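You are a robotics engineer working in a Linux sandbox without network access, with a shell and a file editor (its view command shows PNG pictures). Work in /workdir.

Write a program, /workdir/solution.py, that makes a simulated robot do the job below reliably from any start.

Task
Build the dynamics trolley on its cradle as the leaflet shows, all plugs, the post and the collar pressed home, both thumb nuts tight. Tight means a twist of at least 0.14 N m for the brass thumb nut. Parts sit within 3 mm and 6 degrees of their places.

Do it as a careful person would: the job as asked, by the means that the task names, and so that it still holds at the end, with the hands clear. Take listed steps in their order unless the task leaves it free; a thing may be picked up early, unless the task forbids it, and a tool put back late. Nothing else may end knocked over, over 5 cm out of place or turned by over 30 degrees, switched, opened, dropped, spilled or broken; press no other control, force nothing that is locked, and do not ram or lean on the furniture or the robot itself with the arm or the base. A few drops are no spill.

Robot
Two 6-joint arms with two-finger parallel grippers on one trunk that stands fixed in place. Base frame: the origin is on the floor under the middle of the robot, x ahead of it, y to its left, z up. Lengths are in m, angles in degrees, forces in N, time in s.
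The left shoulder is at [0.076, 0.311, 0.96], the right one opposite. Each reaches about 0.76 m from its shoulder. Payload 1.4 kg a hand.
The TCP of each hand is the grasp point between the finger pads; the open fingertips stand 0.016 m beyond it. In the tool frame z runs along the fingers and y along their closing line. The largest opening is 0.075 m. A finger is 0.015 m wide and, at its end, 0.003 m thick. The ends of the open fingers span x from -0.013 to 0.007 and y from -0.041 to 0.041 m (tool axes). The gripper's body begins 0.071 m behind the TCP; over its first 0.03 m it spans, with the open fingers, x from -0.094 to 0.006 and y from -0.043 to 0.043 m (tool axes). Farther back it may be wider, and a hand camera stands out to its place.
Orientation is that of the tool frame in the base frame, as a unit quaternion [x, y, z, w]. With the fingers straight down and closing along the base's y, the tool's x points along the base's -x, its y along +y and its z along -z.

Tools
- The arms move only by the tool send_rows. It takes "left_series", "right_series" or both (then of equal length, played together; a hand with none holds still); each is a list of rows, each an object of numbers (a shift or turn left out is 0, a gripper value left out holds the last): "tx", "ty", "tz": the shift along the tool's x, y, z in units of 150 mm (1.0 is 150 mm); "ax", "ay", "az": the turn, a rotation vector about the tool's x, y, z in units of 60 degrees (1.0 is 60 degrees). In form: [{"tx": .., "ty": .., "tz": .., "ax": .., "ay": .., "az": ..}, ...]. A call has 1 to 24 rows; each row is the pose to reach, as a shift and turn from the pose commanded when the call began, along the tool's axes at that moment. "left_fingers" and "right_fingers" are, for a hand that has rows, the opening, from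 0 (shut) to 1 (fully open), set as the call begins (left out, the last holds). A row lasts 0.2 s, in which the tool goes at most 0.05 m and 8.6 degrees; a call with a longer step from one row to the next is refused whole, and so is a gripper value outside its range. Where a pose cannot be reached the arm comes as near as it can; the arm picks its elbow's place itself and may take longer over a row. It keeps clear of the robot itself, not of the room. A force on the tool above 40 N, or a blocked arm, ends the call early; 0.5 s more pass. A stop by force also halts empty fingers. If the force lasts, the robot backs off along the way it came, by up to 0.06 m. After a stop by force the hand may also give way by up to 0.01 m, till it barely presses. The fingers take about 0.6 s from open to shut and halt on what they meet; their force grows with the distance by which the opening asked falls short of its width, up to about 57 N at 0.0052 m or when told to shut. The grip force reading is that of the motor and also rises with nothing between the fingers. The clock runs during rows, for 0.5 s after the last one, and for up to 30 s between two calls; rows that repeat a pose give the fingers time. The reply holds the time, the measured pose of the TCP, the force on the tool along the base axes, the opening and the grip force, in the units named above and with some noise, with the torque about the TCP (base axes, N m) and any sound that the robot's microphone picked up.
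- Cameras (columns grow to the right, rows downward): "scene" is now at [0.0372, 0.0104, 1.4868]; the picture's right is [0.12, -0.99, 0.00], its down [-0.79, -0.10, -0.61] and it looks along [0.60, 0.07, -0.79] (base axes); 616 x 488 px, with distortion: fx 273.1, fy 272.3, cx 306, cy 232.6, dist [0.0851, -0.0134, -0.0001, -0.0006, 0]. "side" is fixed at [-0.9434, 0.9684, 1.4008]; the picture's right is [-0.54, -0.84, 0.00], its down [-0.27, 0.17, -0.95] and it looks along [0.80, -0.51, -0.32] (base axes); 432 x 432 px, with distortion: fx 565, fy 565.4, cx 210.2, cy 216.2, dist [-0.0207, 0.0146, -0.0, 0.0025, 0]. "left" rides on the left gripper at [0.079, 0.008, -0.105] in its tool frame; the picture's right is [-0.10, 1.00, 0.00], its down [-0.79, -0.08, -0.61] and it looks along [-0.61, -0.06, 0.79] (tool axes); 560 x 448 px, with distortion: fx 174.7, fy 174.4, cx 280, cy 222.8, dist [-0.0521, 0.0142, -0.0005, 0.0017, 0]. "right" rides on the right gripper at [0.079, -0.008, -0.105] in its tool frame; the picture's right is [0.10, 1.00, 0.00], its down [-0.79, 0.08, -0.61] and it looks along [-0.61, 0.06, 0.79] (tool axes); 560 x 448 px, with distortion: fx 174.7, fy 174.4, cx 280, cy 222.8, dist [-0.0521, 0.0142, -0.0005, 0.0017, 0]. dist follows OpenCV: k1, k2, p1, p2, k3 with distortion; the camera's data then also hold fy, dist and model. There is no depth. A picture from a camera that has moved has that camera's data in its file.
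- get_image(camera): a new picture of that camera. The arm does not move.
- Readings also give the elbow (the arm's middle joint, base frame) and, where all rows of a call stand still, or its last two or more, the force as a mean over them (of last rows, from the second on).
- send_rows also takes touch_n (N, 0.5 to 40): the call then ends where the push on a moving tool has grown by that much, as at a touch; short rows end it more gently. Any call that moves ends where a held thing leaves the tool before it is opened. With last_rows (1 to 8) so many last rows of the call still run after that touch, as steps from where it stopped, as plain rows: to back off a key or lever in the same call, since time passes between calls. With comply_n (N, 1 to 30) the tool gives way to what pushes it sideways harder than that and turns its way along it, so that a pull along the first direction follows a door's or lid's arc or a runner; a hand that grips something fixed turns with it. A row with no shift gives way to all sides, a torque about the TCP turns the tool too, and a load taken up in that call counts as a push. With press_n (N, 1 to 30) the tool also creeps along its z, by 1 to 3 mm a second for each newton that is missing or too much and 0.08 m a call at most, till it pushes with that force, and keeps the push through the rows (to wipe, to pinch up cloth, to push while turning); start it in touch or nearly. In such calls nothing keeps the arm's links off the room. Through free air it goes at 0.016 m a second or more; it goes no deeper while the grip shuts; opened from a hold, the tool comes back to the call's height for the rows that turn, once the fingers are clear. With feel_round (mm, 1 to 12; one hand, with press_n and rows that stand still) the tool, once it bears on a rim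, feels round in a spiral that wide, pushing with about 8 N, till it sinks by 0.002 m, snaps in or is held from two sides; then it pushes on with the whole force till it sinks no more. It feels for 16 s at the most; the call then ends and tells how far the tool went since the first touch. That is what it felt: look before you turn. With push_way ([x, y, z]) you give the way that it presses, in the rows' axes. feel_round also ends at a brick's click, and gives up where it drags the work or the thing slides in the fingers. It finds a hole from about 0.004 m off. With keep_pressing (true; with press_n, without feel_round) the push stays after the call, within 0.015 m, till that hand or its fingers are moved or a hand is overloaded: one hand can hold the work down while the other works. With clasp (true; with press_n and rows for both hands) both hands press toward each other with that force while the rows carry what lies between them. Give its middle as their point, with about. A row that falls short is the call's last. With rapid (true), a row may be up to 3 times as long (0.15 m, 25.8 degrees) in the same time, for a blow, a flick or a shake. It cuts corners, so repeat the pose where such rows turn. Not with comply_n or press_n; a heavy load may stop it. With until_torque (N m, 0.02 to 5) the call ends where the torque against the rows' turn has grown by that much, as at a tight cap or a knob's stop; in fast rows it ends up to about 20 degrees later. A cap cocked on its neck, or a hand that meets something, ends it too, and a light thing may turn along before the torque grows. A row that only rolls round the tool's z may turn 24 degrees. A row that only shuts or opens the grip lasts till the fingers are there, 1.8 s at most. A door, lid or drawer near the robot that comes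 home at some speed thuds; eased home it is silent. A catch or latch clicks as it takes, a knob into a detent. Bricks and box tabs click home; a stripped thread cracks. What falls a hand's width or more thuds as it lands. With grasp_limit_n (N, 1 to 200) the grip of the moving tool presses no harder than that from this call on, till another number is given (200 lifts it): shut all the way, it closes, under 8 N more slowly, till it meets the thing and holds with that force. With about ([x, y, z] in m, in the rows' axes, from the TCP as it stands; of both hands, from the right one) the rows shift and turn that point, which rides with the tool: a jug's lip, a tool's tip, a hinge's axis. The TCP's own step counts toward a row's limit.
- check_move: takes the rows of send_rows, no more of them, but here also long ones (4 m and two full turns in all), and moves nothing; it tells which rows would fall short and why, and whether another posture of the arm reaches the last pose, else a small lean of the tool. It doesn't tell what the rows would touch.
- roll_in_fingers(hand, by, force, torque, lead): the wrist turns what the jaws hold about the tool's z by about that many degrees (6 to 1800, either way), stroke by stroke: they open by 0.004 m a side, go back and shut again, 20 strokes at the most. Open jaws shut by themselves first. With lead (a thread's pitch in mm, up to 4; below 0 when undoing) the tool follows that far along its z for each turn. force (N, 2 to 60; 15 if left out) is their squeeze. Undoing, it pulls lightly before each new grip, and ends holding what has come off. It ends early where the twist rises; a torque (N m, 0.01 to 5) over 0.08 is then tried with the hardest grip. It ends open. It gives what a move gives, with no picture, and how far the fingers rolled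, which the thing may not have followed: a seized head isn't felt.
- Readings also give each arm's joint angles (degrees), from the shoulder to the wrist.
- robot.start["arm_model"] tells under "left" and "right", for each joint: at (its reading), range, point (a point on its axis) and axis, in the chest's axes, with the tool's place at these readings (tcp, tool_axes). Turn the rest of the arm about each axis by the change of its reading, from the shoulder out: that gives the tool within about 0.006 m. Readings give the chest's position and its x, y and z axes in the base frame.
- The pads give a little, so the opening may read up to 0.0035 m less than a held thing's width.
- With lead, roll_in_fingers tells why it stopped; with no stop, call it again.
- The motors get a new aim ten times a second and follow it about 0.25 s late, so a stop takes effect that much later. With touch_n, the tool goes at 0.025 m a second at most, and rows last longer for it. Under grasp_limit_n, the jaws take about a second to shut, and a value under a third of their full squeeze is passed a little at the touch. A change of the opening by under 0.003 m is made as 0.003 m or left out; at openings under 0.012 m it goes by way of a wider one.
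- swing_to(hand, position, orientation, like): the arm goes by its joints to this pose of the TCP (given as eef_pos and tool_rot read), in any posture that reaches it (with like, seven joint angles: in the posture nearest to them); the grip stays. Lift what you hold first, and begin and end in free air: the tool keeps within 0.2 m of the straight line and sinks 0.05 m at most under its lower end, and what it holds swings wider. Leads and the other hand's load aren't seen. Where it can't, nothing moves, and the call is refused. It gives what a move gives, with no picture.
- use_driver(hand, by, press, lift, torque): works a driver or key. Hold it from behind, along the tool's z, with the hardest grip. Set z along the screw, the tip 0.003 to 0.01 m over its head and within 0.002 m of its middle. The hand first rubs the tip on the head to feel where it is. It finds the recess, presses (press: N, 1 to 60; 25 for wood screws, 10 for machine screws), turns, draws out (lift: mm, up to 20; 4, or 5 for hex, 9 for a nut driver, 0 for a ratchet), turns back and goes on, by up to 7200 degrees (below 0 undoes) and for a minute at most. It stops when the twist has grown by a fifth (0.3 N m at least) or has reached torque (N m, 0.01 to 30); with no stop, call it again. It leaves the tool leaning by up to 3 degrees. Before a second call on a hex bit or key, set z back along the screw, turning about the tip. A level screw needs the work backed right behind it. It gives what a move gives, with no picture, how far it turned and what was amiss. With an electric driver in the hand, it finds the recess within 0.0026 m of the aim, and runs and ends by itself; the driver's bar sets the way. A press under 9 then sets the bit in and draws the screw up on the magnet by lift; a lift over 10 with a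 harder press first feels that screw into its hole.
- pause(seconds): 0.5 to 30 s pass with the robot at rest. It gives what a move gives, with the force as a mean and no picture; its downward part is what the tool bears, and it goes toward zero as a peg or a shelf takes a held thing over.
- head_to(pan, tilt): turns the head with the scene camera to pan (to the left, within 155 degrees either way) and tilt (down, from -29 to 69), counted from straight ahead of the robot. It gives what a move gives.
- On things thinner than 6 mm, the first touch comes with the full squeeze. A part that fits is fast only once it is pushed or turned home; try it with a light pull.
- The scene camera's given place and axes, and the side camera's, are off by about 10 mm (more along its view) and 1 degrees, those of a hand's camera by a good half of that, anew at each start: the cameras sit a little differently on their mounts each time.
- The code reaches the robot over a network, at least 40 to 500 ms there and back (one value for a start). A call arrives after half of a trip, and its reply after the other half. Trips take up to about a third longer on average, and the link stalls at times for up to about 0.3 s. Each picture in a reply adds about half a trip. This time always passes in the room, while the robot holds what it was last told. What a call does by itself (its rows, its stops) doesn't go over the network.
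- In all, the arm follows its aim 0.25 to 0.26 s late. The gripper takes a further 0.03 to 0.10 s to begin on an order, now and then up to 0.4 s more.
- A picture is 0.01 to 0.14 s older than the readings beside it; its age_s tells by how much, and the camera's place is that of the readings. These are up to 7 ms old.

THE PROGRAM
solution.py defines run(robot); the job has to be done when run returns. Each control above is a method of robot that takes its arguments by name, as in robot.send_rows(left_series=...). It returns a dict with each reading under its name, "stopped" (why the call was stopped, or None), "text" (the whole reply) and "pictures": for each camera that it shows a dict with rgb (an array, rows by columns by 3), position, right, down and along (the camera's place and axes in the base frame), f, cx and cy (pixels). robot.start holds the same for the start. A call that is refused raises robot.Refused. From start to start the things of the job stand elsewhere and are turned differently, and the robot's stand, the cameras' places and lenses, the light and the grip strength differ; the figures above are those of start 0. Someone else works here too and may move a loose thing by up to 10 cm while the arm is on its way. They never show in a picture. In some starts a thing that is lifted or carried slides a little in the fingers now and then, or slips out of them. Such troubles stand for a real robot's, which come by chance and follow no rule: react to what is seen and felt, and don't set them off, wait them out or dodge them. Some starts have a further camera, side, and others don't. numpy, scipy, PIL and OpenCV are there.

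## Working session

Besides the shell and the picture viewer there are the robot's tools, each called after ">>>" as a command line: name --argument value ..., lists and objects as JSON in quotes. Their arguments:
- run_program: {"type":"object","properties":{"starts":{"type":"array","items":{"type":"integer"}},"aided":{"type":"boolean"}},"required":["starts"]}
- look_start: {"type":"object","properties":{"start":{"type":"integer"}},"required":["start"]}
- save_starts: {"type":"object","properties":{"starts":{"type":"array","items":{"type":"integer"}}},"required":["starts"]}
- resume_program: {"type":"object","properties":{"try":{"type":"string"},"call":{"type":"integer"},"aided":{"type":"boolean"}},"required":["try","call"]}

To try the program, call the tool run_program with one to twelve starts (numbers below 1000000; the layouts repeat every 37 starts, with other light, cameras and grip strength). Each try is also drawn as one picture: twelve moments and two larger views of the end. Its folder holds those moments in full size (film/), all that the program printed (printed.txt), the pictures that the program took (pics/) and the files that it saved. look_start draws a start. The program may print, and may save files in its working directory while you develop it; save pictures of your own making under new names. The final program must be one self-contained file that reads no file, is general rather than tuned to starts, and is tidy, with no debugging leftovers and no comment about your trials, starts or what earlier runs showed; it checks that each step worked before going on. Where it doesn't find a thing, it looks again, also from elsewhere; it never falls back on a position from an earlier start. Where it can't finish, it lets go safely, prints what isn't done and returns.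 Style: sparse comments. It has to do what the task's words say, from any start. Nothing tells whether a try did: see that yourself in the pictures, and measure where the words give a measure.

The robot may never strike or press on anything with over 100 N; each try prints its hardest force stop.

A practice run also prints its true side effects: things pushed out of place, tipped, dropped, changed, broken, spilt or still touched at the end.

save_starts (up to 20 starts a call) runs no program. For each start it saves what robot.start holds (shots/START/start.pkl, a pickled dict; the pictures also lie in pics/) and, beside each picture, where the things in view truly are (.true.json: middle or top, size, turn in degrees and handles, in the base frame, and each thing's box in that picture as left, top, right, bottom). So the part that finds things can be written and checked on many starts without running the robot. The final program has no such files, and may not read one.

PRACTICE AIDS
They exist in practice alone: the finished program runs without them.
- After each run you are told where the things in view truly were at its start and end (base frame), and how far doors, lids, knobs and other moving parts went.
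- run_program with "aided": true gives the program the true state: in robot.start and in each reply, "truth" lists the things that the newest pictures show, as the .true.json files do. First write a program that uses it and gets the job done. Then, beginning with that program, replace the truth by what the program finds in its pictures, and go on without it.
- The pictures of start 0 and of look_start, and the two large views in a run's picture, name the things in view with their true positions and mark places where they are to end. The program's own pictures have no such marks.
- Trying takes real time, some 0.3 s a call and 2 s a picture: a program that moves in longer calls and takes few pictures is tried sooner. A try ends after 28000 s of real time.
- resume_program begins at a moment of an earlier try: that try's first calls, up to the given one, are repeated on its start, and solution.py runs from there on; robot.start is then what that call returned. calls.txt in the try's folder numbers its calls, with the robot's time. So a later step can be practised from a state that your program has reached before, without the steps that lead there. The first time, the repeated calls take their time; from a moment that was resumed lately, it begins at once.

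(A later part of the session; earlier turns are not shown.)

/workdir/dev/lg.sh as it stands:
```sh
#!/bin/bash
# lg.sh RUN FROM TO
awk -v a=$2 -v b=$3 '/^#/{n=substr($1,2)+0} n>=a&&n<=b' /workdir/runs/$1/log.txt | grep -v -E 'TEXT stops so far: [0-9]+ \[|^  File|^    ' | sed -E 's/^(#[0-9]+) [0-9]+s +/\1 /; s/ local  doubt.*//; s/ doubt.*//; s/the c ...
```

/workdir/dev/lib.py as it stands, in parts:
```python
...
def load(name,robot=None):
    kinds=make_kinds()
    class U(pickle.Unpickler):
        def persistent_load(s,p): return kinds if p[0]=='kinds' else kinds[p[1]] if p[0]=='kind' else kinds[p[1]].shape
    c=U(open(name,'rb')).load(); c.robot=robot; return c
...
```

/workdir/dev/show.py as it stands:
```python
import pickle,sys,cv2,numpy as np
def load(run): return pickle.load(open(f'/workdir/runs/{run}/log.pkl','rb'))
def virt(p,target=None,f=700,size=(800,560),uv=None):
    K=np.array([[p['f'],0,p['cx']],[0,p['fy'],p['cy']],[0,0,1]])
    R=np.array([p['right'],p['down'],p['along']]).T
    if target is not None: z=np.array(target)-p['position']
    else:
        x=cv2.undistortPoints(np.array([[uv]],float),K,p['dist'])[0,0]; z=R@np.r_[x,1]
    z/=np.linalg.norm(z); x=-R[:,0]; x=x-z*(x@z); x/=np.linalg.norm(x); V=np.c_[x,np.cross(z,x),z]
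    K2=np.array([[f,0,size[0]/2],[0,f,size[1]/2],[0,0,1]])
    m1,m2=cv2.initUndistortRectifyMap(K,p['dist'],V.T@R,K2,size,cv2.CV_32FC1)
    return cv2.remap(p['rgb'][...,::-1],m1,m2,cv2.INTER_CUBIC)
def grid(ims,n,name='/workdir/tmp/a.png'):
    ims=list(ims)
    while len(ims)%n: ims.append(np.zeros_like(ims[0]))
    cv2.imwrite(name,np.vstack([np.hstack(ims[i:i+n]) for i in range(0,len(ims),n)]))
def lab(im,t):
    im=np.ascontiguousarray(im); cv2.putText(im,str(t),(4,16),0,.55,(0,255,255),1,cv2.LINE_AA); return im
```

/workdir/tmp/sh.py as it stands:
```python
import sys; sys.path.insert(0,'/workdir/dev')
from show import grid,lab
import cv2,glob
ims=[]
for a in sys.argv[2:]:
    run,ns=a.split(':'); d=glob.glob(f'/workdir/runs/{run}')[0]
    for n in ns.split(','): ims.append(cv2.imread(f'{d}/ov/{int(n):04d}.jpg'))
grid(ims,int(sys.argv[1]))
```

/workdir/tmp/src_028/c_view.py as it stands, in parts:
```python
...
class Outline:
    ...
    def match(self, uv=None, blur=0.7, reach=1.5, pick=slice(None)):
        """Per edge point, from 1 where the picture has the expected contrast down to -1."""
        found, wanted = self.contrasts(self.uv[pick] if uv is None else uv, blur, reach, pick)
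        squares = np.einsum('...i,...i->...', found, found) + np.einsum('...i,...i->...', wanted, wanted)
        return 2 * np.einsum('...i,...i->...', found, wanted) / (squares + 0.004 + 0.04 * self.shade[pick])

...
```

```bash
cd /workdir; bash dev/lg.sh 028_start57 555 612 | grep -v TEXT | cut -c1-160; bash dev/lg.sh 028_start42 1640 1680 | grep -v TEXT | cut -c1-160; bash dev/lg.sh 028_start67 950 980 | grep -v TEXT | cut -c1-160;  bash dev/lg.sh 028_start67 1255 1275 | grep -v TEXT| cut -c1-160; bash dev/lg.sh 028_start70 16 100 | grep -v TEXT| cut -c1-160; python3 tmp/sh.py 4 028_start39:889,891,937,939 028_start57:563,564,566,567
```

```text
#559 closed 30.8/31.4 [0 -0.4 -0.8][0 -0.6 0.1]
#560 look r board 0.68 tow eye 0.46
#565 locate rl 0.47 moved [0.4 -0.1 -0.2][0.5 -3.1 0.2] T? 
#568 locate rl 0.47 moved [0.5 0 0.1][0.2 0 0] T? 
#574 settle 4.28 in 4
#574 closed 38.1/31.4 [-3.4 1.0 -2.9][0.5 -1.0 -0.2]
#574 TROUBLE Trouble the left fingers do not get to the tow eye close_on54<hand_over128<bring33<fit99
Fitting the tow eye, attempt 1: the left fingers do not get to the tow eye.
#578 PLAN tow eye 7.2 [('r', 31, 33), ('l', 31, 51)] 0s
#582 locate rl 0.54 moved [3.5 0 -0.1][-0.7 -0.7 -0.3] T? 
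#585 locate rl 0.63 moved [2.8 0 -0.1][0 -0.6 0.7] T? 
#588 settle 1.42 in 3
#593 settle 3.52 in 4
#594 closed 0.0/31.4 [-4.7 10.2 -20.7][1.4 -1.9 -2.2]
#594 TROUBLE Trouble the left fingers missed the tow eye shut41<close_on55<hand_over128<bring33<fit99
Fitting the tow eye, attempt 2: the left fingers missed the tow eye.
#608 look r cradle 0.51 tow eye 0.75
#610 look r cradle 0.61 tow eye 0.76
#610 PLAN tow eye 8.3 [('r', 31, 43), ('l', 31, 57)] 1s
#612 look r cradle 0.56 tow eye 0.78
#1641 look r cradle 0.48
#1642 look l cradle 0.50
#1642 locate rl 0.68 moved [0 -0.7 1.7][1.1 -2.9 -1.7] T[-3.0 4.2 1.1]/0 
#1642 REVIEW nut 0.68 [-0.4 -0.3 -0.5]3 T[-3.5 3.6 0.5]/0
#1644 STROKES right 11 10
#1646 look r cradle 0.42 nut 0.68
#1648 look r cradle 0.40 nut 0.67
#1650 look r cradle 0.39
#1653 settle 1.21 in 3
#1670 settle 4.84 in 3
#1671 TROUBLE Trouble the right fingers missed the nut shut41<take_hold61<tighten64<<lambda>107
Tightening the nut, attempt 1: the right fingers missed the nut.
#1675 STROKES right 11 10
#1677 look r cradle 0.42 nut 0.67
#1679 look r cradle 0.41 nut 0.65
#952 settle 4.45 in 3
#961 look l cradle 0.43
#971 settle 7.51 in 3
#972 TROUBLE Trouble the left fingers missed the nut shut41<take_hold61<tighten64<<lambda>107
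Tightening the nut, attempt 1: the left fingers missed the nut.
#976 STROKES left 8 50
#978 look l cradle 0.48 nut 0.67
#980 look l cradle 0.47 nut 0.64
#1257 settle 2.32 in 4
#1258 closed 45.5/48.0 [2.1 -0.3 0.6][0.1 0.2 -0.2]
#1259 look r board 0.67 red mass 0.64
#1263 FOLLOW [37.5 61.1 45.5 25.5 94.8 5.4] [0.4 -1.8 -0.3 -0.1 -0.5 0]
#1263 TROUBLE Trouble the right arm is held up follow149<travel204<insert232<bring34<fit99
Fitting the red mass, attempt 1: the right arm is held up.
#1266 PLAN red mass 2.7 [('r', 48, 53)] 0s
#1271 locate rl 0.55 moved [-0.4 0.3 -0.1][-0.6 0 0.8] T[-3.9 0.5 0]/1 
#1274 locate rl 0.58 moved [0.3 0.1 -0.3][0.8 -0.1 0.3] T[-4.3 1.0 0.2]/3 
#16 TRUTH axle keeper [76 -61 -15] [0.58, 0.121, 0.749] 31.0 90
#16 look r cradle 0.65
#18 surveyed
#18 PLAN wheel set 5.1 [('l', 7, 0), ('r', 7, 100)] 8s
#20 look l board 0.79 wheel set 0.71
#22 look l board 0.81 wheel set 0.70
#25 settle 1.68 in 3
#27 closed 7.3/7.4 [-0.5 0.4 -1.2][0 0.2 -0.1]
#28 look l board 0.82 wheel set 0.67
#29 TROUBLE Trouble the hands cannot meet at the wheel set hand_over116<bring33<fit99
Fitting the wheel set, attempt 1: the hands cannot meet at the wheel set.
#31 PLAN wheel set 4.3 [('l', 7, 0), ('r', 7, 140)] 1s
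#38 locate lr 0.61 moved [0.5 0 -0.1][-1.0 -0.1 0.6] T[-0.6 -3.6 -0.5]/64 
#41 locate lr 0.65 moved [0 0 0][0.1 -0.1 0.5] T[0.7 -3.7 -1.0]/64 
#47 closed 7.3/7.4 [-2.8 -1.8 -0.6][0.2 0 0]
#48 look l wheel set 0.78 wheel set 0.78
#49 look r wheel set 0.52 wheel set 0.52
#53 locate rl 0.68 moved [-0.1 -1.2 0.2][-1.3 0.1 -0.3] T[0.5 -3.2 -1.3]/64 
#60 locate rl 0.68 moved [-1.3 -3.6 0.6][1.9 -0.3 -8.5] T[0.4 -1.0 0.4]/149 
#63 locate rl 0.69 moved [-0.1 -0.4 0.1][0.6 -0.1 -0.1] T[-0.5 -1.3 0.3]/141 
#66 ready [1.3 0.1 12.6]1 T[0 -2.0 12.5]/141 F[6 2 0]
#67 sunk [-1.9 -0.1 4.8]1 T[-2.0 -2.0 5.5]/141 F[-3 -2 0]
#75 swept 8 [-2.7 1.0 3.7]1 T[-2.0 -2.0 5.5]/140 F[1 -2 4]
#77 gauge 3.0 [-3.2 -1.8 3.3]1 T[-2.0 -2.0 5.5]/140 F[1 0 5]
#77 ENTER wheel set True [-3.2 -1.8 3.3]1 T[-2.0 -2.0 5.5]/140 F[1 0 5] lean 0
#80 gauge 1.7 [-1.6 -3.2 2.7]0 T[-1.0 -1.0 5.5]/141 F[3 1 7]
#81 HOME wheel set True [-0.2 -0.7 4.5]0 T[-1.0 -1.0 5.5]/141 F[3 1 1]
#84 look r cradle 0.74
#85 look l cradle 0.43
#85 locate rl 0.64 moved [-0.2 1.3 2.6][-5.8 3.4 2.7] T[-0.3 -0.7 -0.4]/139 
#85 REVIEW wheel set 0.64 [-3.2 0 2.9]7 T[-3.5 -0.7 2.5]/139
#85 TROUBLE Trouble the wheel set is not home confirm470<fit101
Fitting the wheel set, attempt 2: the wheel set is not home.
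#92 look r cradle 0.64 wheel set 0.68
#94 look r cradle 0.55 wheel set 0.71
#94 PLAN wheel set 1.8 [('r', 7, 9)] 4s
#97 look r cradle 0.52 wheel set 0.59
#99 look r cradle 0.45 wheel set 0.55[ WARN:0@0.019] global loadsave.cpp:275 findDecoder imread_('/workdir/runs/028_start57/ov/0563.jpg'): can't open/read file: check file path/integrity
[ WARN:0@0.021] global loadsave.cpp:275 findDecoder imread_('/workdir/runs/028_start57/ov/0566.jpg'): can't open/read file: check file path/integrity
Traceback (most recent call last):
  File "/workdir/tmp/sh.py", line 8, in <module>
    grid(ims,int(sys.argv[1]))
    ~~~~^^^^^^^^^^^^^^^^^^^^^^
  File "/workdir/dev/show.py", line 16, in grid
    cv2.imwrite(name,np.vstack([np.hstack(ims[i:i+n]) for i in range(0,len(ims),n)]))
                                ~~~~~~~~~^^^^^^^^^^^^
ValueError: all the input arrays must have same number of dimensions, but the array at index 0 has 1 dimension(s) and the array at index 1 has 3 dimension(s)
```

```bash
cd /workdir; python3 tmp/sh.py 4 028_start39:889,891,937,939 028_start57:564,565,567,568,581,582,584,585
```

```text
(no output)
```

View /workdir/tmp/a.png

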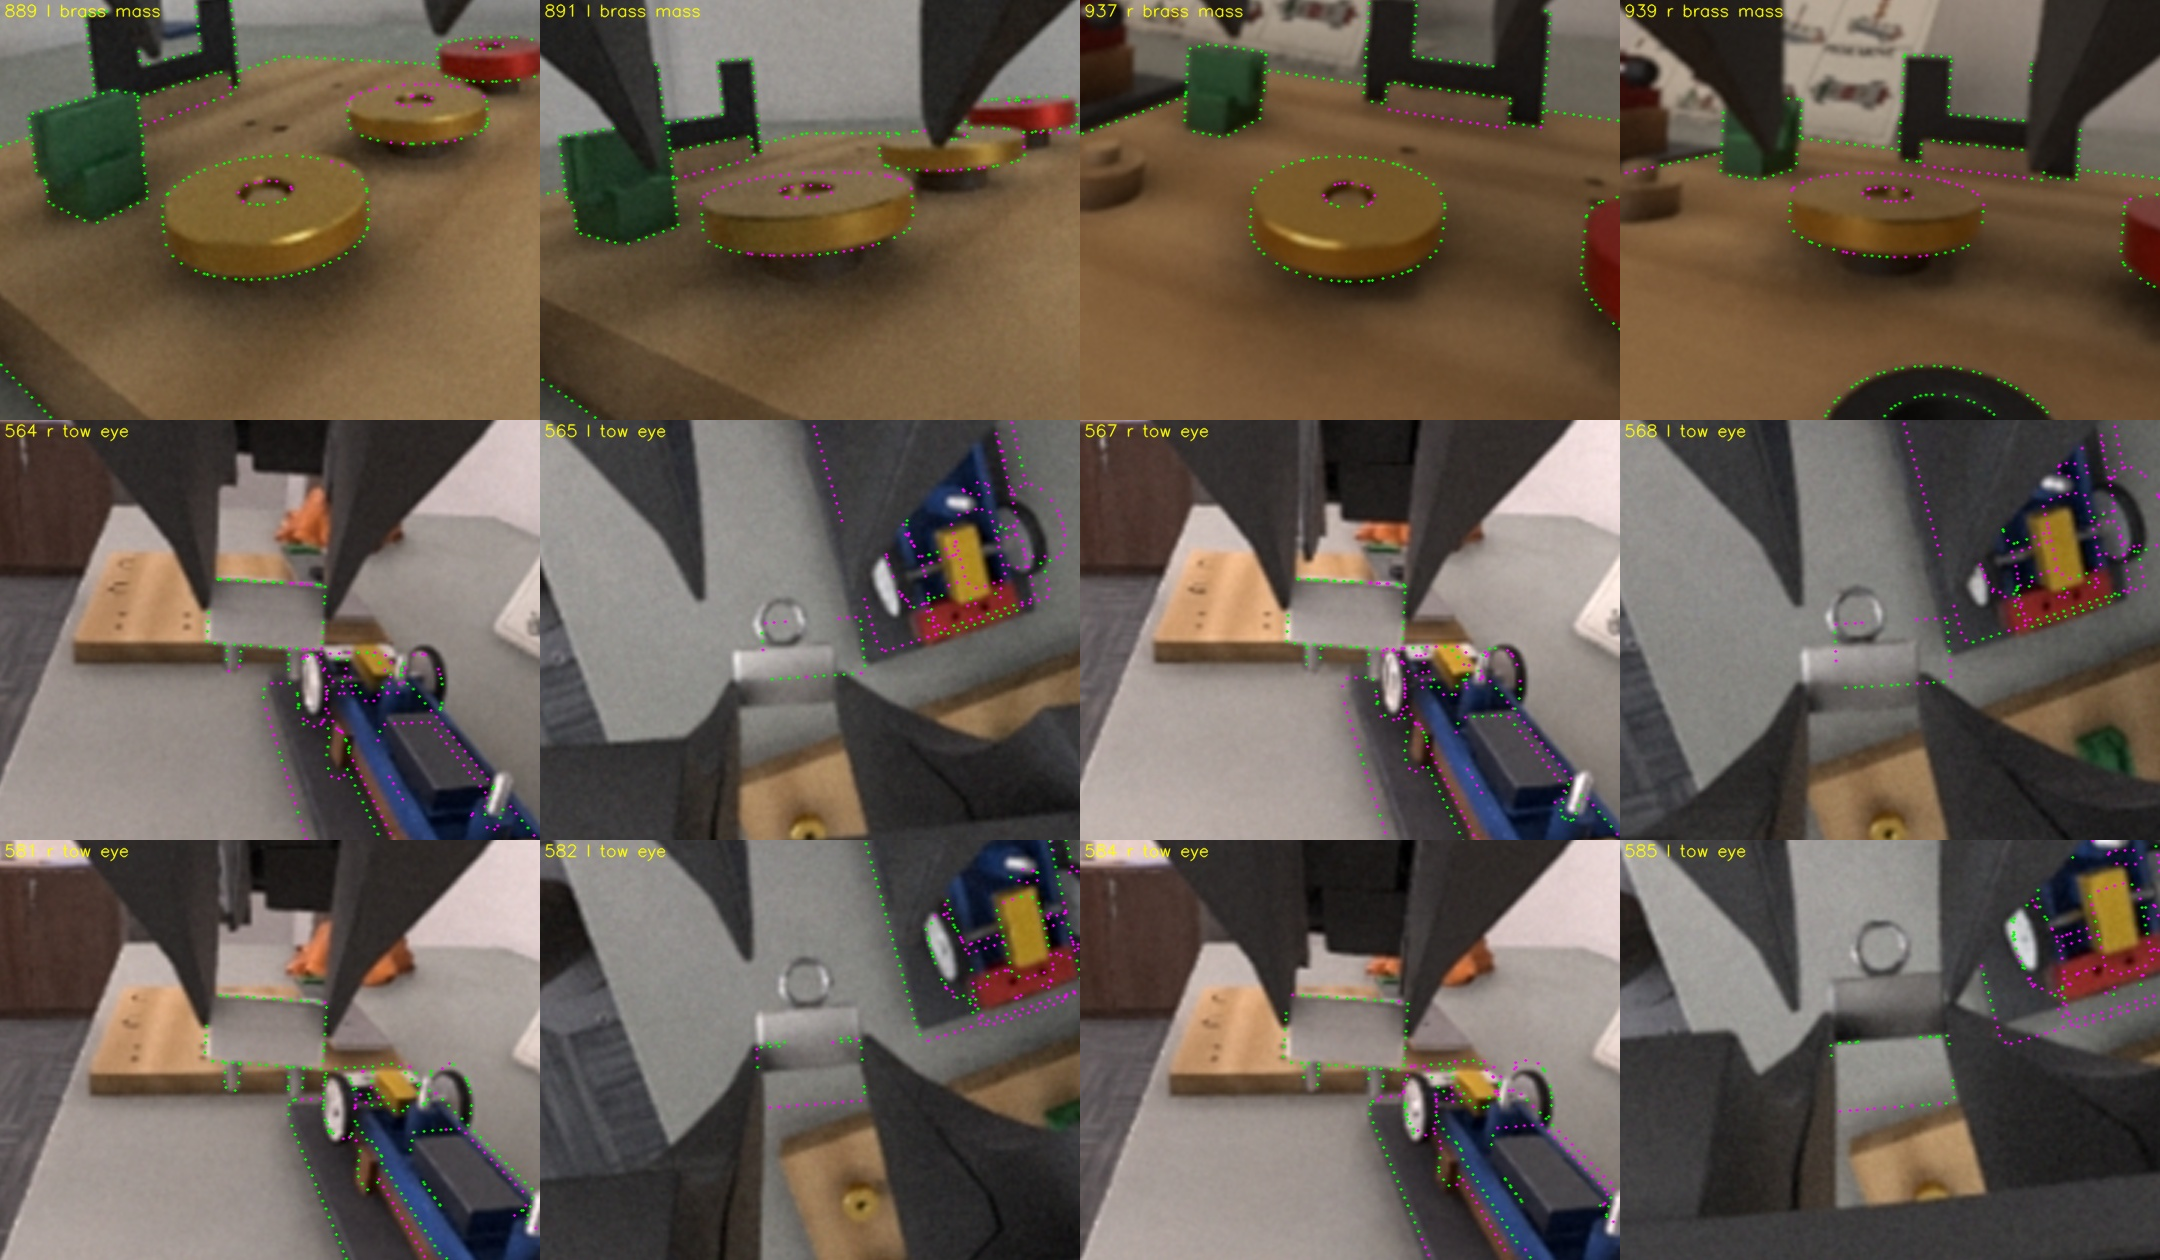

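```bash
cd /workdir; for s in 42 44 46 57; do echo == $s; awk '/DONE 1 /{f=1} /DONE 2 /{exit} f' runs/028_start$s/log.txt | grep 'PLAN\|ready\|zigzag\|ENTER\|HOME\|TROUBLE\|REVIEW' | sed 's/ballast //; s/^#[0-9]* [0-9]*s//; s/F\[.*\]//' | awk '/ready/{r=$0;next} /zigzag/{z=$0;next} /ENTER/{print r,z,$0;next} {print}' | tr -s ' ' | cut -c1-190; done
```

```text
== 42
 PLAN 4.3 [('l', 60, 49)] 2s
 ready [-0.8 0.2 16.0]5 T[-1.4 3.8 12.9]/5 zigzag 8 [3.5 -4.4 10.4]4 T[3.6 -0.2 9.9]/4 ENTER False [4.4 -3.2 9.4]5 T[3.6 -1.2 9.9]/4 lean 46
 ready [-3.9 4.3 9.0]7 T[-8.5 3.9 7.8]/8 zigzag 8 [-0.7 -2.6 8.1]6 T[-4.5 0.9 7.8]/7 ENTER False [-0.0 -2.3 7.7]6 T[-4.5 0.9 7.8]/7 lean 42
 ready [1.9 -1.2 19.1]5 T[-6.4 -0.1 16.8]/8 zigzag 8 [-0.1 -4.4 5.3]5 T[-3.4 -0.1 4.8]/8 ENTER True [-0.0 -3.0 4.0]6 T[-3.4 -0.1 4.8]/8 lean 40
 HOME False [-3.0 -1.7 5.2]1 T[-4.4 -0.1 6.8]/3 
 ready [-3.0 3.1 10.5]5 T[-1.9 3.2 10.9]/6 zigzag 8 [2.8 -8.4 10.2]3 T[4.1 -4.8 9.9]/4 ENTER False [2.3 -8.5 8.5]3 T[4.1 -5.8 9.9]/4 lean 45
 ready [0.7 -1.1 21.1]5 T[3.3 2.5 20.9]/3 zigzag 8 [1.5 -8.0 9.5]4 T[4.3 -4.5 10.9]/3 ENTER False [2.2 -8.5 7.0]3 T[4.3 -5.5 8.9]/2 lean 46
 ready [2.5 -1.5 24.7]4 T[-1.5 -0.4 24.8]/5 zigzag 8 [4.3 -9.1 8.1]3 T[4.5 -4.4 8.8]/3 ENTER False [4.8 -8.7 7.3]3 T[4.5 -4.4 8.8]/3 lean 44
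 ready [-5.6 6.5 9.4]5 T[-6.3 7.7 7.9]/7 zigzag 8 [-4.9 -3.1 5.9]5 T[-3.3 0.7 5.9]/6 ENTER False [-4.7 -2.7 4.9]5 T[-3.3 0.7 5.9]/6 lean 44
 ready [-0.3 0.0 11.8]5 T[1.9 3.9 9.9]/5 zigzag 8 [2.5 -11.3 9.0]3 T[4.9 -8.1 8.9]/3 ENTER False [1.7 -11.6 7.4]3 T[4.9 -8.1 8.9]/3 lean 46
 TROUBLE Trouble the does not go in insert242<bring34<fit99
 PLAN 9.6 [('l', 60, 46), ('r', 60, 72)] 0s
 ready [0.2 -0.8 16.3]6 T[-3.3 0.5 16.0]/8 zigzag 8 [-1.4 2.4 8.2]7 T[-4.3 2.5 9.0]/9 ENTER False [-2.4 0.6 6.2]8 T[-5.3 1.5 8.0]/9 lean 65
 ready [-0.1 -1.2 15.5]6 T[-2.3 1.6 16.9]/6 zigzag 8 [-2.8 2.3 7.4]8 T[-5.3 2.6 9.9]/8 ENTER False [-3.2 0.7 6.7]8 T[-5.3 2.6 9.9]/8 lean 67
 ready [-0.2 -0.3 15.3]6 T[-3.3 1.7 16.9]/7 zigzag 8 [-2.5 0.1 7.9]12 T[-5.3 2.7 9.9]/11 ENTER False [-3.0 -1.4 7.6]12 T[-5.3 2.7 9.9]/11 lean 68
 ready [1.0 -0.4 17.7]8 T[-1.3 2.7 19.9]/6 zigzag 8 [-2.4 0.2 8.2]11 T[-5.3 3.7 10.9]/9 ENTER False [-3.4 -0.6 7.5]11 T[-5.3 3.7 10.9]/9 lean 70
 ready [0.3 -0.9 16.8]5 T[-4.3 2.8 16.9]/10 zigzag 8 [-0.9 1.6 8.4]7 T[-5.3 3.8 9.9]/9 ENTER False [-1.6 0.5 7.3]7 T[-5.3 3.8 9.9]/9 lean 71
 ready [1.8 -0.6 18.9]8 T[0.7 -0.1 19.9]/8 zigzag 8 [4.6 5.1 7.5]8 T[3.7 5.9 9.9]/8 ENTER False [4.2 5.5 6.5]8 T[3.7 6.9 9.9]/8 lean 71
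 ready [-0.2 -1.0 14.8]6 T[-4.3 2.9 13.9]/7 zigzag 8 [-0.7 0.7 11.2]13 T[-5.3 4.9 10.9]/11 ENTER False [-1.8 -0.8 10.1]14 T[-5.3 4.9 10.9]/11 lean 76
 ready [0.2 -0.8 16.3]5 T[-2.3 2.9 17.8]/11 zigzag 8 [2.4 2.4 6.7]8 T[-0.3 3.9 7.8]/18 ENTER False [1.6 2.1 6.2]8 T[-0.3 3.9 7.8]/18 lean 73
 TROUBLE Trouble the does not go in insert242<bring34<fit99
 PLAN 4.5 [('r', 60, 36)] 0s
 ready [0.4 -0.7 15.7]7 T[-2.7 3.6 17.0]/5 zigzag 5 [1.2 -2.8 3.4]7 T[-2.7 5.6 5.0]/6 ENTER True [-0.0 -1.5 2.7]7 T[-2.7 5.6 4.0]/6 lean 48
 HOME True [1.5 -0.1 1.8]1 T[-3.7 5.6 2.0]/2 
 REVIEW 0.45 [0.2 0.2 -0.4]1 T[-3.6 5.4 0.9]/0
== 44
 PLAN 1.6 [('l', 60, 10)] 1s
 ready [1.0 0.5 16.2]5 T[-3.0 -3.3 16.6]/3 zigzag 8 [-0.4 -3.1 6.7]6 T[-2.0 -4.3 6.6]/4 ENTER False [0.2 -1.7 6.6]6 T[-2.0 -4.3 6.6]/4 lean 7
 ready [-0.2 0.9 15.5]6 T[-3.1 -4.2 16.6]/4 zigzag 8 [-0.9 -1.5 6.0]6 T[-2.1 -3.2 6.6]/4 ENTER True [-0.1 -0.2 5.7]6 T[-2.1 -3.2 6.6]/4 lean 6
 HOME False [2.6 -1.9 5.8]1 T[-4.1 -3.2 6.6]/3 
 ready [0.7 0.8 16.1]5 T[-2.1 -3.2 16.7]/4 zigzag 8 [0.1 -3.0 7.3]5 T[-1.1 -4.2 6.7]/4 ENTER False [0.5 -1.2 7.2]6 T[-1.1 -4.2 6.7]/4 lean 7
 ready [-0.2 0.8 14.7]6 T[-3.2 -3.1 15.7]/4 zigzag 8 [0.3 -2.7 7.2]6 T[-1.2 -4.1 7.7]/4 ENTER False [0.8 -0.7 7.0]6 T[-1.2 -4.1 7.7]/4 lean 7
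 ready [1.0 0.3 17.3]5 T[-2.2 -3.1 17.7]/4 zigzag 8 [-0.2 -2.5 7.6]6 T[-1.2 -3.1 7.7]/4 ENTER False [0.6 -0.3 7.3]6 T[-1.2 -3.1 7.7]/4 lean 6
 ready [0.1 1.1 16.0]5 T[-3.3 -2.1 16.8]/3 zigzag 8 [-0.9 -1.7 5.5]6 T[-2.3 -4.1 5.8]/4 ENTER True [-0.1 0.8 4.8]6 T[-2.3 -4.1 5.8]/5 lean 5
 HOME False [2.5 -0.9 5.4]0 T[-4.3 -3.1 6.8]/2 
 ready [0.4 0.5 15.2]5 T[-3.2 -3.1 15.8]/4 zigzag 8 [-1.2 -2.9 5.0]7 T[-2.2 -4.1 4.8]/5 ENTER True [-0.8 -1.0 4.6]7 T[-2.2 -4.1 4.8]/5 lean 5
 HOME False [2.8 -1.0 1.1]1 T[-3.2 -3.1 2.8]/3 
 ready [1.0 0.7 16.2]5 T[-1.3 -3.1 16.8]/4 zigzag 8 [-0.3 -2.8 7.8]6 T[-1.3 -3.1 7.8]/4 ENTER False [0.1 -0.7 7.5]6 T[-1.3 -3.1 7.8]/4 lean 6
 TROUBLE Trouble the does not go in insert242<bring34<fit99
 PLAN 0.2 [('l', 60, 7)] 0s
 ready [0.7 0.6 15.8]5 T[-2.1 -3.0 15.8]/5 zigzag 7 [1.3 2.7 2.0]6 T[-2.1 -3.0 1.8]/6 ENTER True [0.6 2.6 1.7]6 T[-2.1 -3.0 1.8]/6 lean 5
 HOME True [3.1 -0.3 -0.3]1 T[-3.1 -2.0 0.8]/1 
 REVIEW 0.61 [0.8 0.7 -1.2]1 T[-2.8 -2.8 -0.2]/0
== 46
 PLAN 4.2 [('l', 60, 50)] 3s
 TROUBLE Trouble the left arm stopped: stopped in row 5 (left hand): the held thing left the tool; the commanded pose is now the measured one send129<follow145<travel204<insert232<bring34<fi
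 PLAN 4.3 [('l', 60, 50)] 0s
 ready [-0.3 0.6 17.3]6 T[-7.5 1.3 16.6]/7 zigzag 8 [-2.3 -4.3 5.1]6 T[-7.5 -0.7 4.6]/7 ENTER True [-2.5 -3.0 4.5]6 T[-7.5 -0.7 4.6]/7 lean 46
 HOME False [-1.7 -2.6 7.4]0 T[-8.5 -0.7 7.6]/1 
 ready [-0.3 0.6 15.2]5 T[-7.5 0.4 13.6]/6 zigzag 8 [-2.3 -4.2 5.9]5 T[-8.5 -0.6 5.6]/7 ENTER False [-2.7 -3.6 5.1]5 T[-8.5 -0.6 5.6]/7 lean 47
 ready [-0.6 1.2 15.9]7 T[-8.5 0.5 14.5]/7 zigzag 8 [-2.0 -3.8 7.7]7 T[-7.5 -0.5 7.5]/7 ENTER False [-2.3 -3.0 7.0]7 T[-7.5 -0.5 7.5]/7 lean 47
 ready [-0.1 0.5 15.8]6 T[-6.4 0.5 16.5]/5 zigzag 8 [-2.2 -3.2 3.6]7 T[-7.4 -0.5 5.5]/6 ENTER True [-2.3 -2.2 3.1]7 T[-7.4 -0.5 5.5]/6 lean 49
 HOME False [-2.1 -1.9 6.6]1 T[-8.4 -0.5 7.5]/3 
 ready [-0.3 0.1 16.7]5 T[-7.4 -0.4 16.5]/5 zigzag 8 [-2.2 -3.8 5.5]6 T[-7.4 -0.4 5.5]/6 ENTER True [-2.4 -1.7 3.1]6 T[-8.4 -0.4 3.5]/6 lean 50
 HOME True [-0.9 -1.2 3.3]1 T[-8.4 -0.4 1.5]/2 
 REVIEW 0.64 [0.7 -0.2 -0.5]1 T[-8.2 0.4 0.5]/0
== 57
 PLAN 2.6 [('l', 60, 30)] 2s
 ready [1.3 1.3 19.0]5 T[-4.2 -0.5 19.6]/5 zigzag 8 [3.9 -3.6 9.2]5 T[0.8 -3.5 9.6]/4 ENTER False [4.0 -2.6 8.8]5 T[0.8 -3.5 9.6]/4 lean 27
 ready [2.7 -0.9 18.0]5 T[-2.2 -3.5 18.6]/5 zigzag 8 [4.8 -4.7 9.1]5 T[0.8 -5.5 9.6]/4 ENTER False [4.4 -4.1 8.9]5 T[0.8 -5.5 9.6]/4 lean 27
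 ready [-0.4 0.9 15.3]4 T[-5.3 -1.5 15.6]/4 zigzag 8 [-0.6 -3.2 2.3]5 T[-4.3 -2.5 3.6]/5 ENTER True [-1.0 -1.6 2.3]5 T[-4.3 -2.5 3.6]/5 lean 26
 HOME True [0.9 0.3 0.7]0 T[-5.3 -2.5 0.6]/0 
 REVIEW 0.53 [0.0 0.4 1.1]8 T[-5.0 -2.3 0.6]/0
 TROUBLE Trouble the is not home confirm470<fit101
 PLAN 5.4 [('l', 30, 19)] 3s
 ready [3.3 0.7 16.4]5 T[-0.1 -0.5 15.4]/5 zigzag 8 [6.6 -9.8 8.2]3 T[3.9 -10.5 7.4]/2 ENTER False [6.9 -8.0 7.4]3 T[3.9 -10.5 7.4]/2 lean 19
 ready [0.7 1.2 12.9]5 T[-4.1 -0.5 12.4]/4 zigzag 3 [-0.4 0.5 3.1]5 T[-4.1 -1.5 3.4]/4 ENTER True [-2.1 1.2 -0.4]5 T[-5.1 -1.5 0.4]/2 lean 18
 HOME True [0.2 1.2 0.7]1 T[-5.1 -0.5 2.4]/4 
 REVIEW 0.50 [0.6 0.7 -0.5]1 T[-5.3 -1.9 0.3]/0
```

```bash
cd /workdir; cat > tmp/bl.py <<'E'
import pickle,sys,glob,re,numpy as np
for s in sys.argv[1:]:
    d=f'/workdir/runs/028_start{s}'
    L=[l for l in open(d+'/log.txt')]
    a=[int(l[1:].split()[0]) for l in L if ' DONE 1 ' in l][0]; b=[int(l[1:].split()[0]) for l in L if ' DONE 2 ' in l][0]
    f=glob.glob(d+'/slim.pkl')
    if not f: continue
    X=pickle.load(open(f[0],'rb'))
    if isinstance(X,tuple): X=X[1]
    T={}
    for e in (X.values() if isinstance(X,dict) else X):
        n,r=e[0],e[-1]
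        t=[t for t in r.get('truth',[]) if 'ballast' in t['name']]
        if t and a<n<=b+60: T[n]=t[0]
    fin=T[max(T)]; print(s,fin)
    for l in L:
        m=re.match(r'#(\d+) \S+\s+(ready|sunk|zigzag|ENTER ballast \w+|HOME ballast \w+)',l)
        if m and a<int(m[1])<=b and int(m[1]) in T:
            t=T[int(m[1])]; print(f"{m[2].replace('ballast ',''):11s}",np.round((np.array(t['centre'])-fin['centre'])*1000).astype(int),f"y{(t['yaw']-fin['yaw']+90)%180-90:.0f} t{t['tilt']}",end='\n' if m[2][0] in 'EH' else ' | ')
E
python3 tmp/bl.py 44 42 57 41 2>&1 | cut -c1-200
```

```text
Traceback (most recent call last):
  File "/workdir/tmp/bl.py", line 14, in <module>
    if t and a<n<=b+60: T[n]=t[0]
             ^^^^^^^^^
TypeError: '<' not supported between instances of 'int' and 'str'
```

```bash
cd /workdir; cat tmp/slim.py; python3 - <<'E'
import pickle
X=pickle.load(open('/workdir/runs/028_start44/slim.pkl','rb')); print(type(X)); k=list(X)[100]; print(k,str(X[k])[:900])
E
```

```text
"""slim.py RUN: writes logs without pictures"""
import sys,glob,pickle,os
for d in sorted(glob.glob(f'/workdir/runs/{sys.argv[1]}_*')):
    if os.path.exists(d+'/log.pkl') and not os.path.exists(d+'/slim.pkl'):
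        st,log=pickle.load(open(d+'/log.pkl','rb'))
        pickle.dump({n:(nm,k,{a:b for a,b in r.items() if a!='pictures'}) for n,nm,k,r in log},open(d+'/slim.pkl','wb')); del log
<class 'dict'>
101 ('get_image', {'camera': 'left'}, {'stopped': None, 'text': 'taken', 'taken': '', 'truth': [{'name': 'wheel set', 'centre': [0.438, -0.038, 0.786], 'size': [0.046, 0.088, 0.046], 'yaw': 90.0, 'tilt': 11, 'foot_top_z': [0.759, 0.813]}, {'name': 'wheel set', 'centre': [0.438, 0.138, 0.786], 'size': [0.046, 0.088, 0.046], 'yaw': 89.0, 'tilt': 2, 'foot_top_z': [0.762, 0.81]}, {'name': 'ballast block', 'centre': [0.433, 0.425, 0.772], 'size': [0.06, 0.03, 0.02], 'yaw': -90.0, 'tilt': 0, 'foot_top_z': [0.762, 0.782]}, {'name': 'trolley deck', 'centre': [0.498, 0.365, 0.779], 'size': [0.21, 0.054, 0.014], 'yaw': -90.0, 'tilt': 0, 'foot_top_z': [0.772, 0.786]}, {'name': 'brass mass', 'centre': [0.359, -0.187, 0.776], 'size': [0.048, 0.048, 0.007], 'yaw': 177.0, 'tilt': 0, 'foot_top_z': [0.772, 0.779]}, {'name': 'brass mass', 'centre': [0.355, -0.267, 0.776], 'size': [0.048, 0.048, 0.007], 'yaw':
```

```bash
cd /workdir; sed -i 's/for e in (X.values() if isinstance(X,dict) else X):/for n,e in X.items():/; s/n,r=e\[0\],e\[-1\]/r=e[-1]/' tmp/bl.py; python3 tmp/bl.py 44 42 57 41 38 54 63 67 2>&1 | cut -c1-200
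```

```text
44 {'name': 'ballast block', 'centre': [0.438, 0.05, 0.789], 'size': [0.06, 0.03, 0.02], 'yaw': -91.0, 'tilt': 0, 'foot_top_z': [0.779, 0.799]}
ready       [ 0  0 17] y-1 t3 | sunk        [-3  2  7] y-1 t5 | zigzag      [ 1 -1  7] y-1 t4 | ENTER False [ 1 -1  7] y-1 t4
sunk        [ 4 -3 16] y-1 t3 | ready       [ 0 -1 17] y-1 t4 | sunk        [-2  1 10] y-1 t5 | zigzag      [1 0 7] y-1 t4 | ENTER True  [1 0 7] y-1 t4
HOME False  [-1  0  7] y-1 t3
sunk        [ 1 -1 19] y-1 t4 | ready       [ 1  0 17] y-1 t4 | sunk        [-1  2  8] y-1 t5 | zigzag      [ 2 -1  7] y-1 t4 | ENTER False [ 2 -1  7] y-1 t4
sunk        [ 4 -2 18] y-1 t2 | ready       [ 0  0 16] y-1 t4 | sunk        [-1  0  9] y-1 t4 | zigzag      [ 2 -1  8] y-1 t4 | ENTER False [ 2 -1  8] y-1 t4
sunk        [ 3 -2 17] y-1 t3 | ready       [ 1  0 18] y-1 t4 | sunk        [-2  2  7] y-1 t5 | zigzag      [2 0 8] y-1 t4 | ENTER False [2 0 8] y-1 t4
sunk        [ 5 -2 17] y-1 t3 | ready       [ 0  1 17] y-2 t3 | sunk        [-3  2  8] y-2 t5 | zigzag      [ 1 -1  6] y-1 t4 | ENTER True  [ 1 -1  6] y-1 t5
HOME False  [-1  0  7] y-1 t2
sunk        [ 2 -2 19] y-1 t3 | ready       [ 0  0 16] y-1 t4 | sunk        [-2  2  8] y-1 t5 | zigzag      [ 1 -1  5] y0 t5 | ENTER True  [ 1 -1  5] y0 t5
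HOME False  [0 0 3] y0 t3
sunk        [ 3 -2 22] y0 t5 | ready       [ 2  0 17] y-1 t4 | sunk        [-1  1  8] y-1 t5 | zigzag      [2 0 8] y-1 t4 | ENTER False [2 0 8] y-1 t4
sunk        [ 5 -2 19] y-1 t3 | ready       [ 1  0 16] y0 t5 | sunk        [-2  1  7] y0 t6 | zigzag      [1 0 2] y0 t6 | ENTER True  [1 0 2] y0 t6
HOME True   [0 1 1] y0 t1
42 {'name': 'ballast block', 'centre': [0.539, -0.099, 0.789], 'size': [0.06, 0.03, 0.02], 'yaw': 88.0, 'tilt': 0, 'foot_top_z': [0.779, 0.799]}
ready       [ 2  2 12] y5 t5 | sunk        [ 1  2 10] y5 t5 | zigzag      [ 7 -2  9] y5 t4 | ENTER False [ 7 -3  9] y5 t4
sunk        [ 6 -2  9] y5 t4 | ready       [-5  2  7] y5 t8 | sunk        [-4  2  7] y5 t8 | zigzag      [-1 -1  7] y5 t7 | ENTER False [-1 -1  7] y5 t7
sunk        [-2  0  7] y5 t8 | ready       [-3 -2 16] y5 t8 | sunk        [-4 -1  8] y5 t9 | zigzag      [ 0 -2  4] y3 t8 | ENTER True  [ 0 -2  4] y3 t8
HOME False  [-1 -2  6] y4 t3
sunk        [-3 -1 12] y4 t3 | ready       [ 1  1 10] y5 t6 | sunk        [ 6 -1  9] y6 t5 | zigzag      [ 7 -7  9] y6 t4 | ENTER False [ 7 -8  9] y6 t4
sunk        [ 5 -7 12] y6 t4 | ready       [ 6  0 20] y5 t3 | sunk        [4 1 9] y5 t4 | zigzag      [ 7 -7 10] y5 t3 | ENTER False [ 7 -8  8] y5 t2
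sunk        [ 6 -9 16] y5 t2 | ready       [ 1 -3 24] y5 t5 | sunk        [ 0 -2  9] y5 t6 | zigzag      [ 7 -7  8] y5 t3 | ENTER False [ 7 -7  8] y5 t3
sunk        [ 6 -7 14] y5 t3 | ready       [-4  5  7] y5 t7 | sunk        [-3  5  7] y5 t7 | zigzag      [-1 -2  5] y4 t6 | ENTER False [-1 -2  5] y4 t6
sunk        [-3 -2 11] y4 t6 | ready       [4 1 9] y5 t5 | sunk        [5 0 9] y5 t4 | zigzag      [  7 -11   8] y5 t3 | ENTER False [  7 -11   8] y5 t3
sunk        [ 4 -8 15] y5 t3 | ready       [-1 -3 15] y-3 t8 | sunk        [-3 -4  8] y-3 t9 | zigzag      [-2 -1  8] y-4 t9 | ENTER False [-3 -2  7] y-4 t9
sunk        [-1 -1 14] y-4 t8 | ready       [ 0 -2 16] y-4 t6 | sunk        [-3 -4  8] y-4 t7 | zigzag      [-3 -1  9] y-5 t8 | ENTER False [-3 -1  9] y-5 t8
sunk        [-3 -1 13] y-5 t8 | ready       [-1 -2 16] y-3 t7 | sunk        [-3 -3  8] y-3 t8 | zigzag      [-3 -1  9] y-6 t11 | ENTER False [-3 -1  9] y-6 t11
sunk        [-2  1 16] y-6 t11 | ready       [ 1 -1 19] y-3 t6 | sunk        [-2 -3  8] y-3 t7 | zigzag      [-3  0 10] y-7 t9 | ENTER False [-3  0 10] y-7 t9
sunk        [-3  1 15] y-7 t12 | ready       [-2 -1 16] y-3 t10 | sunk        [-3 -3  8] y-3 t10 | zigzag      [-3  0  9] y-6 t9 | ENTER False [-3  0  9] y-6 t9
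sunk        [-1  1 15] y-6 t9 | ready       [ 3 -4 19] y-4 t8 | sunk        [ 1 -5 10] y-4 t8 | zigzag      [6 2 9] y-4 t8 | ENTER False [6 3 9] y-4 t8
sunk        [ 7  4 16] y-4 t7 | ready       [-2 -1 13] y-2 t7 | sunk        [-2 -1  8] y-3 t7 | zigzag      [-3  1 10] y-10 t11 | ENTER False [-3  1 10] y-11 t11
sunk        [-3  1 13] y-11 t11 | ready       [ 0 -1 17] y-2 t11 | sunk        [-2 -2  9] y-2 t12 | zigzag      [2 0 7] y-1 t18 | ENTER False [2 0 7] y-1 t18
sunk        [ 3  2 15] y-1 t18 | ready       [ 1 -2 16] y0 t5 | sunk        [-1 -3  7] y0 t6 | zigzag      [1 0 4] y0 t6 | ENTER True  [1 0 3] y0 t6
HOME True   [0 0 1] y0 t2
57 {'name': 'ballast block', 'centre': [0.538, 0.05, 0.789], 'size': [0.06, 0.03, 0.02], 'yaw': -89.0, 'tilt': 0, 'foot_top_z': [0.779, 0.799]}
ready       [ 1  1 19] y0 t5 | sunk        [ 1  1 10] y0 t5 | zigzag      [ 6 -2  9] y0 t4 | ENTER False [ 6 -2  9] y0 t4
sunk        [ 6 -3 21] y0 t3 | ready       [ 3 -2 18] y0 t5 | sunk        [ 1 -1 10] y0 t5 | zigzag      [ 6 -4  9] y0 t4 | ENTER False [ 6 -4  9] y0 t4
sunk        [ 6 -4 16] y0 t4 | ready       [ 0  0 15] y0 t4 | sunk        [-3  2  8] y-1 t5 | zigzag      [ 1 -1  3] y-1 t5 | ENTER True  [ 1 -1  3] y-1 t5
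HOME True   [ 0 -1  0] y0 t0
ready       [ 5  1 15] y0 t5 | sunk        [ 6  1 14] y0 t4 | zigzag      [ 9 -9  7] y0 t2 | ENTER False [ 9 -9  7] y0 t2
sunk        [ 4 -7 18] y0 t1 | ready       [ 1  1 12] y0 t4 | sunk        [ 2  1 12] y0 t4 | zigzag      [1 0 3] y0 t4 | ENTER True  [0 0 0] y0 t2
HOME True   [0 1 2] y0 t4
41 {'name': 'ballast block', 'centre': [0.438, -0.049, 0.789], 'size': [0.06, 0.03, 0.02], 'yaw': -89.0, 'tilt': 0, 'foot_top_z': [0.779, 0.799]}
ready       [ 0 -2 16] y0 t6 | sunk        [-1  0  7] y0 t7 | zigzag      [ 0 -2  5] y0 t6 | ENTER True  [ 0 -2  5] y0 t6
HOME False  [-1  0  7] y0 t0
sunk        [-1 -1 13] y0 t0 | ready       [ 0 -2 14] y-1 t6 | sunk        [-2  0  8] y-1 t6 | zigzag      [ 1 -1  3] y-1 t6 | ENTER True  [ 1 -1  3] y-1 t6
HOME True   [0 0 0] y0 t0
38 {'name': 'ballast block', 'centre': [0.438, -0.049, 0.789], 'size': [0.06, 0.03, 0.02], 'yaw': -90.0, 'tilt': 0, 'foot_top_z': [0.779, 0.799]}
ready       [ 1 -1 16] y0 t4 | sunk        [-1  1  7] y0 t5 | zigzag      [ 1 -1  3] y0 t5 | ENTER True  [ 1 -1  3] y0 t5
HOME True   [0 0 0] y0 t0
54 {'name': 'ballast block', 'centre': [0.538, 0.101, 0.789], 'size': [0.06, 0.03, 0.02], 'yaw': -89.0, 'tilt': 0, 'foot_top_z': [0.779, 0.799]}
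ready       [ 1  0 17] y0 t5 | sunk        [-2  2  8] y0 t6 | zigzag      [ 1 -2  4] y-1 t6 | ENTER True  [ 1 -2  3] y-1 t6
HOME True   [ 0 -1  1] y0 t1
63 {'name': 'ballast block', 'centre': [0.438, 0.0, 0.789], 'size': [0.06, 0.03, 0.02], 'yaw': -89.0, 'tilt': 0, 'foot_top_z': [0.779, 0.799]}
ready       [-3  2 13] y0 t6 | sunk        [-3  3  8] y0 t6 | zigzag      [ 0 -1  3] y-1 t5 | ENTER True  [ 0 -1  3] y-1 t5
HOME True   [0 0 1] y0 t1
67 {'name': 'ballast block', 'centre': [0.588, 0.1, 0.789], 'size': [0.06, 0.03, 0.02], 'yaw': -89.0, 'tilt': 0, 'foot_top_z': [0.779, 0.799]}
ready       [ 2  1 15] y0 t7 | sunk        [-1  2  8] y0 t8 | zigzag      [ 1 -1  3] y0 t7 | ENTER True  [ 1 -1  3] y0 t7
HOME True   [0 0 1] y0 t1
```

```bash
cd /workdir; awk '/DONE 1 /{f=1} /DONE 2 /{exit} f' runs/028_start42/log.txt | grep 'PLAN\|locate\|closed\|look\|settle' | cut -c1-130 | head -50; grep -h 'DONE [012] ' runs/028_start42/log.txt; python3 - <<'E'
import pickle
X=pickle.load(open('/workdir/runs/028_start42/slim.pkl','rb'))
for n in (20,150,600,900,1200,2500):
    print(n,[(t['name'][:5],t['yaw']) for t in X[n][-1].get('truth',[]) if t['name'][:5] in('balla','wheel','troll','axle ')])
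E
```

```text
#141 245s PLAN ballast 4.3 [('l', 60, 49)] 2s
#143 252s   look l board 0.82 ballast 0.54
#145 254s   look l board 0.82 ballast 0.63
#150 262s   closed 59.4/60.0 [-0.2 0.0 0.2][0.1 -0.2 0.0]
#151 262s   look l board 0.82 ballast 0.58
#159 280s   locate lr 0.50 moved [0.5 -1.2 0.5][1.1 -0.8 -3.4] T[-3.3 1.4 -0.7]/0 
#162 285s   locate lr 0.52 moved [-0.1 -0.2 -0.1][-1.2 0.1 -0.1] T[-3.3 0.9 0.4]/5 
#179 308s   locate lr 0.44 moved [0.1 0.6 -0.8][3.1 0.4 -0.7] T[-2.8 1.1 1.4]/5 
#186 320s   settle 5.26 in 6
#200 336s   locate lr 0.46 moved [-0.1 0.9 0.1][2.1 0.3 -0.1] T[-3.3 1.8 1.4]/8 
#207 348s   settle 4.44 in 6
#233 382s   locate lr 0.47 moved [0.2 -1.8 1.7][-0.9 -0.8 -0.1] T[-2.9 1.9 0.2]/8 
#240 394s   settle 3.01 in 6
#254 410s   locate lr 0.56 moved [-0.3 0.6 -0.6][-2.8 -0.1 0.6] T[-2.8 2.2 0.4]/5 
#261 423s   settle 2.86 in 6
#275 439s   locate lr 0.52 moved [0.1 1.0 0.2][2.1 -0.1 0.5] T[-3.5 1.2 0.5]/3 
#282 450s   settle 4.86 in 6
#296 467s   locate lr 0.47 moved [0.1 -0.3 1.1][2.1 -0.2 -0.1] T[-2.0 1.4 -0.2]/6 
#302 477s   settle 9.29 in 6
#317 495s   locate lr 0.52 moved [0.2 -1.9 0.1][-2.9 -0.5 0.5] T[-1.7 1.3 -0.1]/7 
#324 506s   settle 3.19 in 6
#340 529s PLAN ballast 9.6 [('l', 60, 46), ('r', 60, 72)] 0s
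#345 542s   locate lr 0.72 moved [-0.0 0.6 0.3][0.5 -0.1 0.6] T[-4.6 3.0 -3.4]/30 
#348 545s   locate lr 0.66 moved [0.1 0.4 -0.1][0.0 -0.1 0.4] T[-4.5 2.3 -1.7]/30 
#352 552s   closed 59.4/60.0 [-0.2 0.4 0.3][0.0 0.2 0.5]
#353 552s   look l ballast 0.84 ballast 0.84
#354 552s   look r ballast 0.55 ballast 0.55
#358 557s   locate rl 0.64 moved [0.2 -0.6 0.2][-0.9 0.1 1.2] T[-4.8 1.6 -2.5]/30 
#364 572s   locate rl 0.43 moved [0.3 -1.0 -0.2][1.4 -0.3 1.7] T[-4.3 1.1 0.6]/6 
#367 577s   locate rl 0.45 moved [0.1 0.5 -0.0][0.9 0.1 0.4] T[-4.3 1.1 -0.2]/8 
#373 587s   settle 1.22 in 6
#387 603s   locate rl 0.41 moved [0.1 0.8 -0.1][0.4 0.3 0.1] T[-3.9 1.3 0.2]/7 
#406 628s   locate rl 0.43 moved [-0.0 -0.0 -0.1][-0.1 -0.1 -0.5] T[-3.6 2.3 0.4]/6 
#422 649s   locate rl 0.43 moved [0.1 0.6 -0.6][3.5 -0.1 0.2] T[-4.0 2.8 1.4]/7 
#428 659s   settle 2.67 in 6
#442 676s   locate rl 0.48 moved [-0.0 -0.3 -0.1][-1.0 -0.1 -0.0] T[-5.4 2.3 -0.5]/10 
#459 698s   locate rl 0.50 moved [0.0 1.7 -1.0][4.7 -0.1 -0.1] T[-3.4 3.0 1.1]/10 
#465 708s   settle 2.66 in 6
#479 725s   locate rl 0.50 moved [-0.1 0.1 0.3][-1.6 -0.2 -0.1] T[-4.0 2.8 0.5]/5 
#498 752s   locate rl 0.36 moved [0.2 0.2 0.1][0.4 -0.2 0.0] T[-4.0 3.7 -0.2]/12 
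#529 811s   look r cradle 0.40 ballast 0.45
#531 816s   look r cradle 0.50 ballast 0.73
#531 816s PLAN ballast 4.5 [('r', 60, 36)] 0s
#533 822s   look r cradle 0.49 ballast 0.38
#535 824s   look r cradle 0.48 ballast 0.36
#540 832s   closed 59.4/60.0 [0.5 0.6 -0.7][-0.4 -0.0 0.2]
#541 832s   look r cradle 0.44 ballast 0.23
#549 852s   locate rl 0.34 moved [0.9 2.0 0.0][3.7 -1.1 -0.8] T[-4.3 4.7 1.1]/8 
#552 857s   locate rl 0.37 moved [-0.1 0.6 -0.0][1.3 0.3 0.8] T[-3.5 5.4 0.6]/5 
#558 866s   settle 1.28 in 6
#98 169s DONE 0 wheel set
#141 245s DONE 1 wheel set
#576 896s DONE 2 ballast
20 [('wheel', -75.0), ('wheel', -75.0), ('balla', -75.0), ('troll', -75.0), ('axle ', -75.0), ('axle ', -138.0)]
150 [('wheel', -91.0), ('wheel', -91.0), ('balla', -75.0), ('troll', -75.0), ('axle ', -75.0), ('axle ', -138.0)]
600 [('wheel', -91.0), ('wheel', -91.0), ('balla', 88.0), ('troll', -75.0), ('axle ', -91.0), ('axle ', -138.0)]
900 [('wheel', -91.0), ('wheel', -91.0), ('balla', 89.0), ('troll', -75.0), ('axle ', -90.0), ('axle ', -138.0)]
1200 [('wheel', -90.0), ('wheel', -90.0), ('balla', 90.0), ('troll', -75.0), ('axle ', -90.0), ('axle ', 90.0)]
2500 [('wheel', -91.0), ('wheel', -91.0), ('balla', 90.0), ('troll', -90.0), ('axle ', -91.0), ('axle ', 89.0)]
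```

```bash
cd /workdir; python3 tmp/sh.py 4 028_start42:151,158,159,161,162,178,179,363,364,366,367,548
```

```text
(no output)
```

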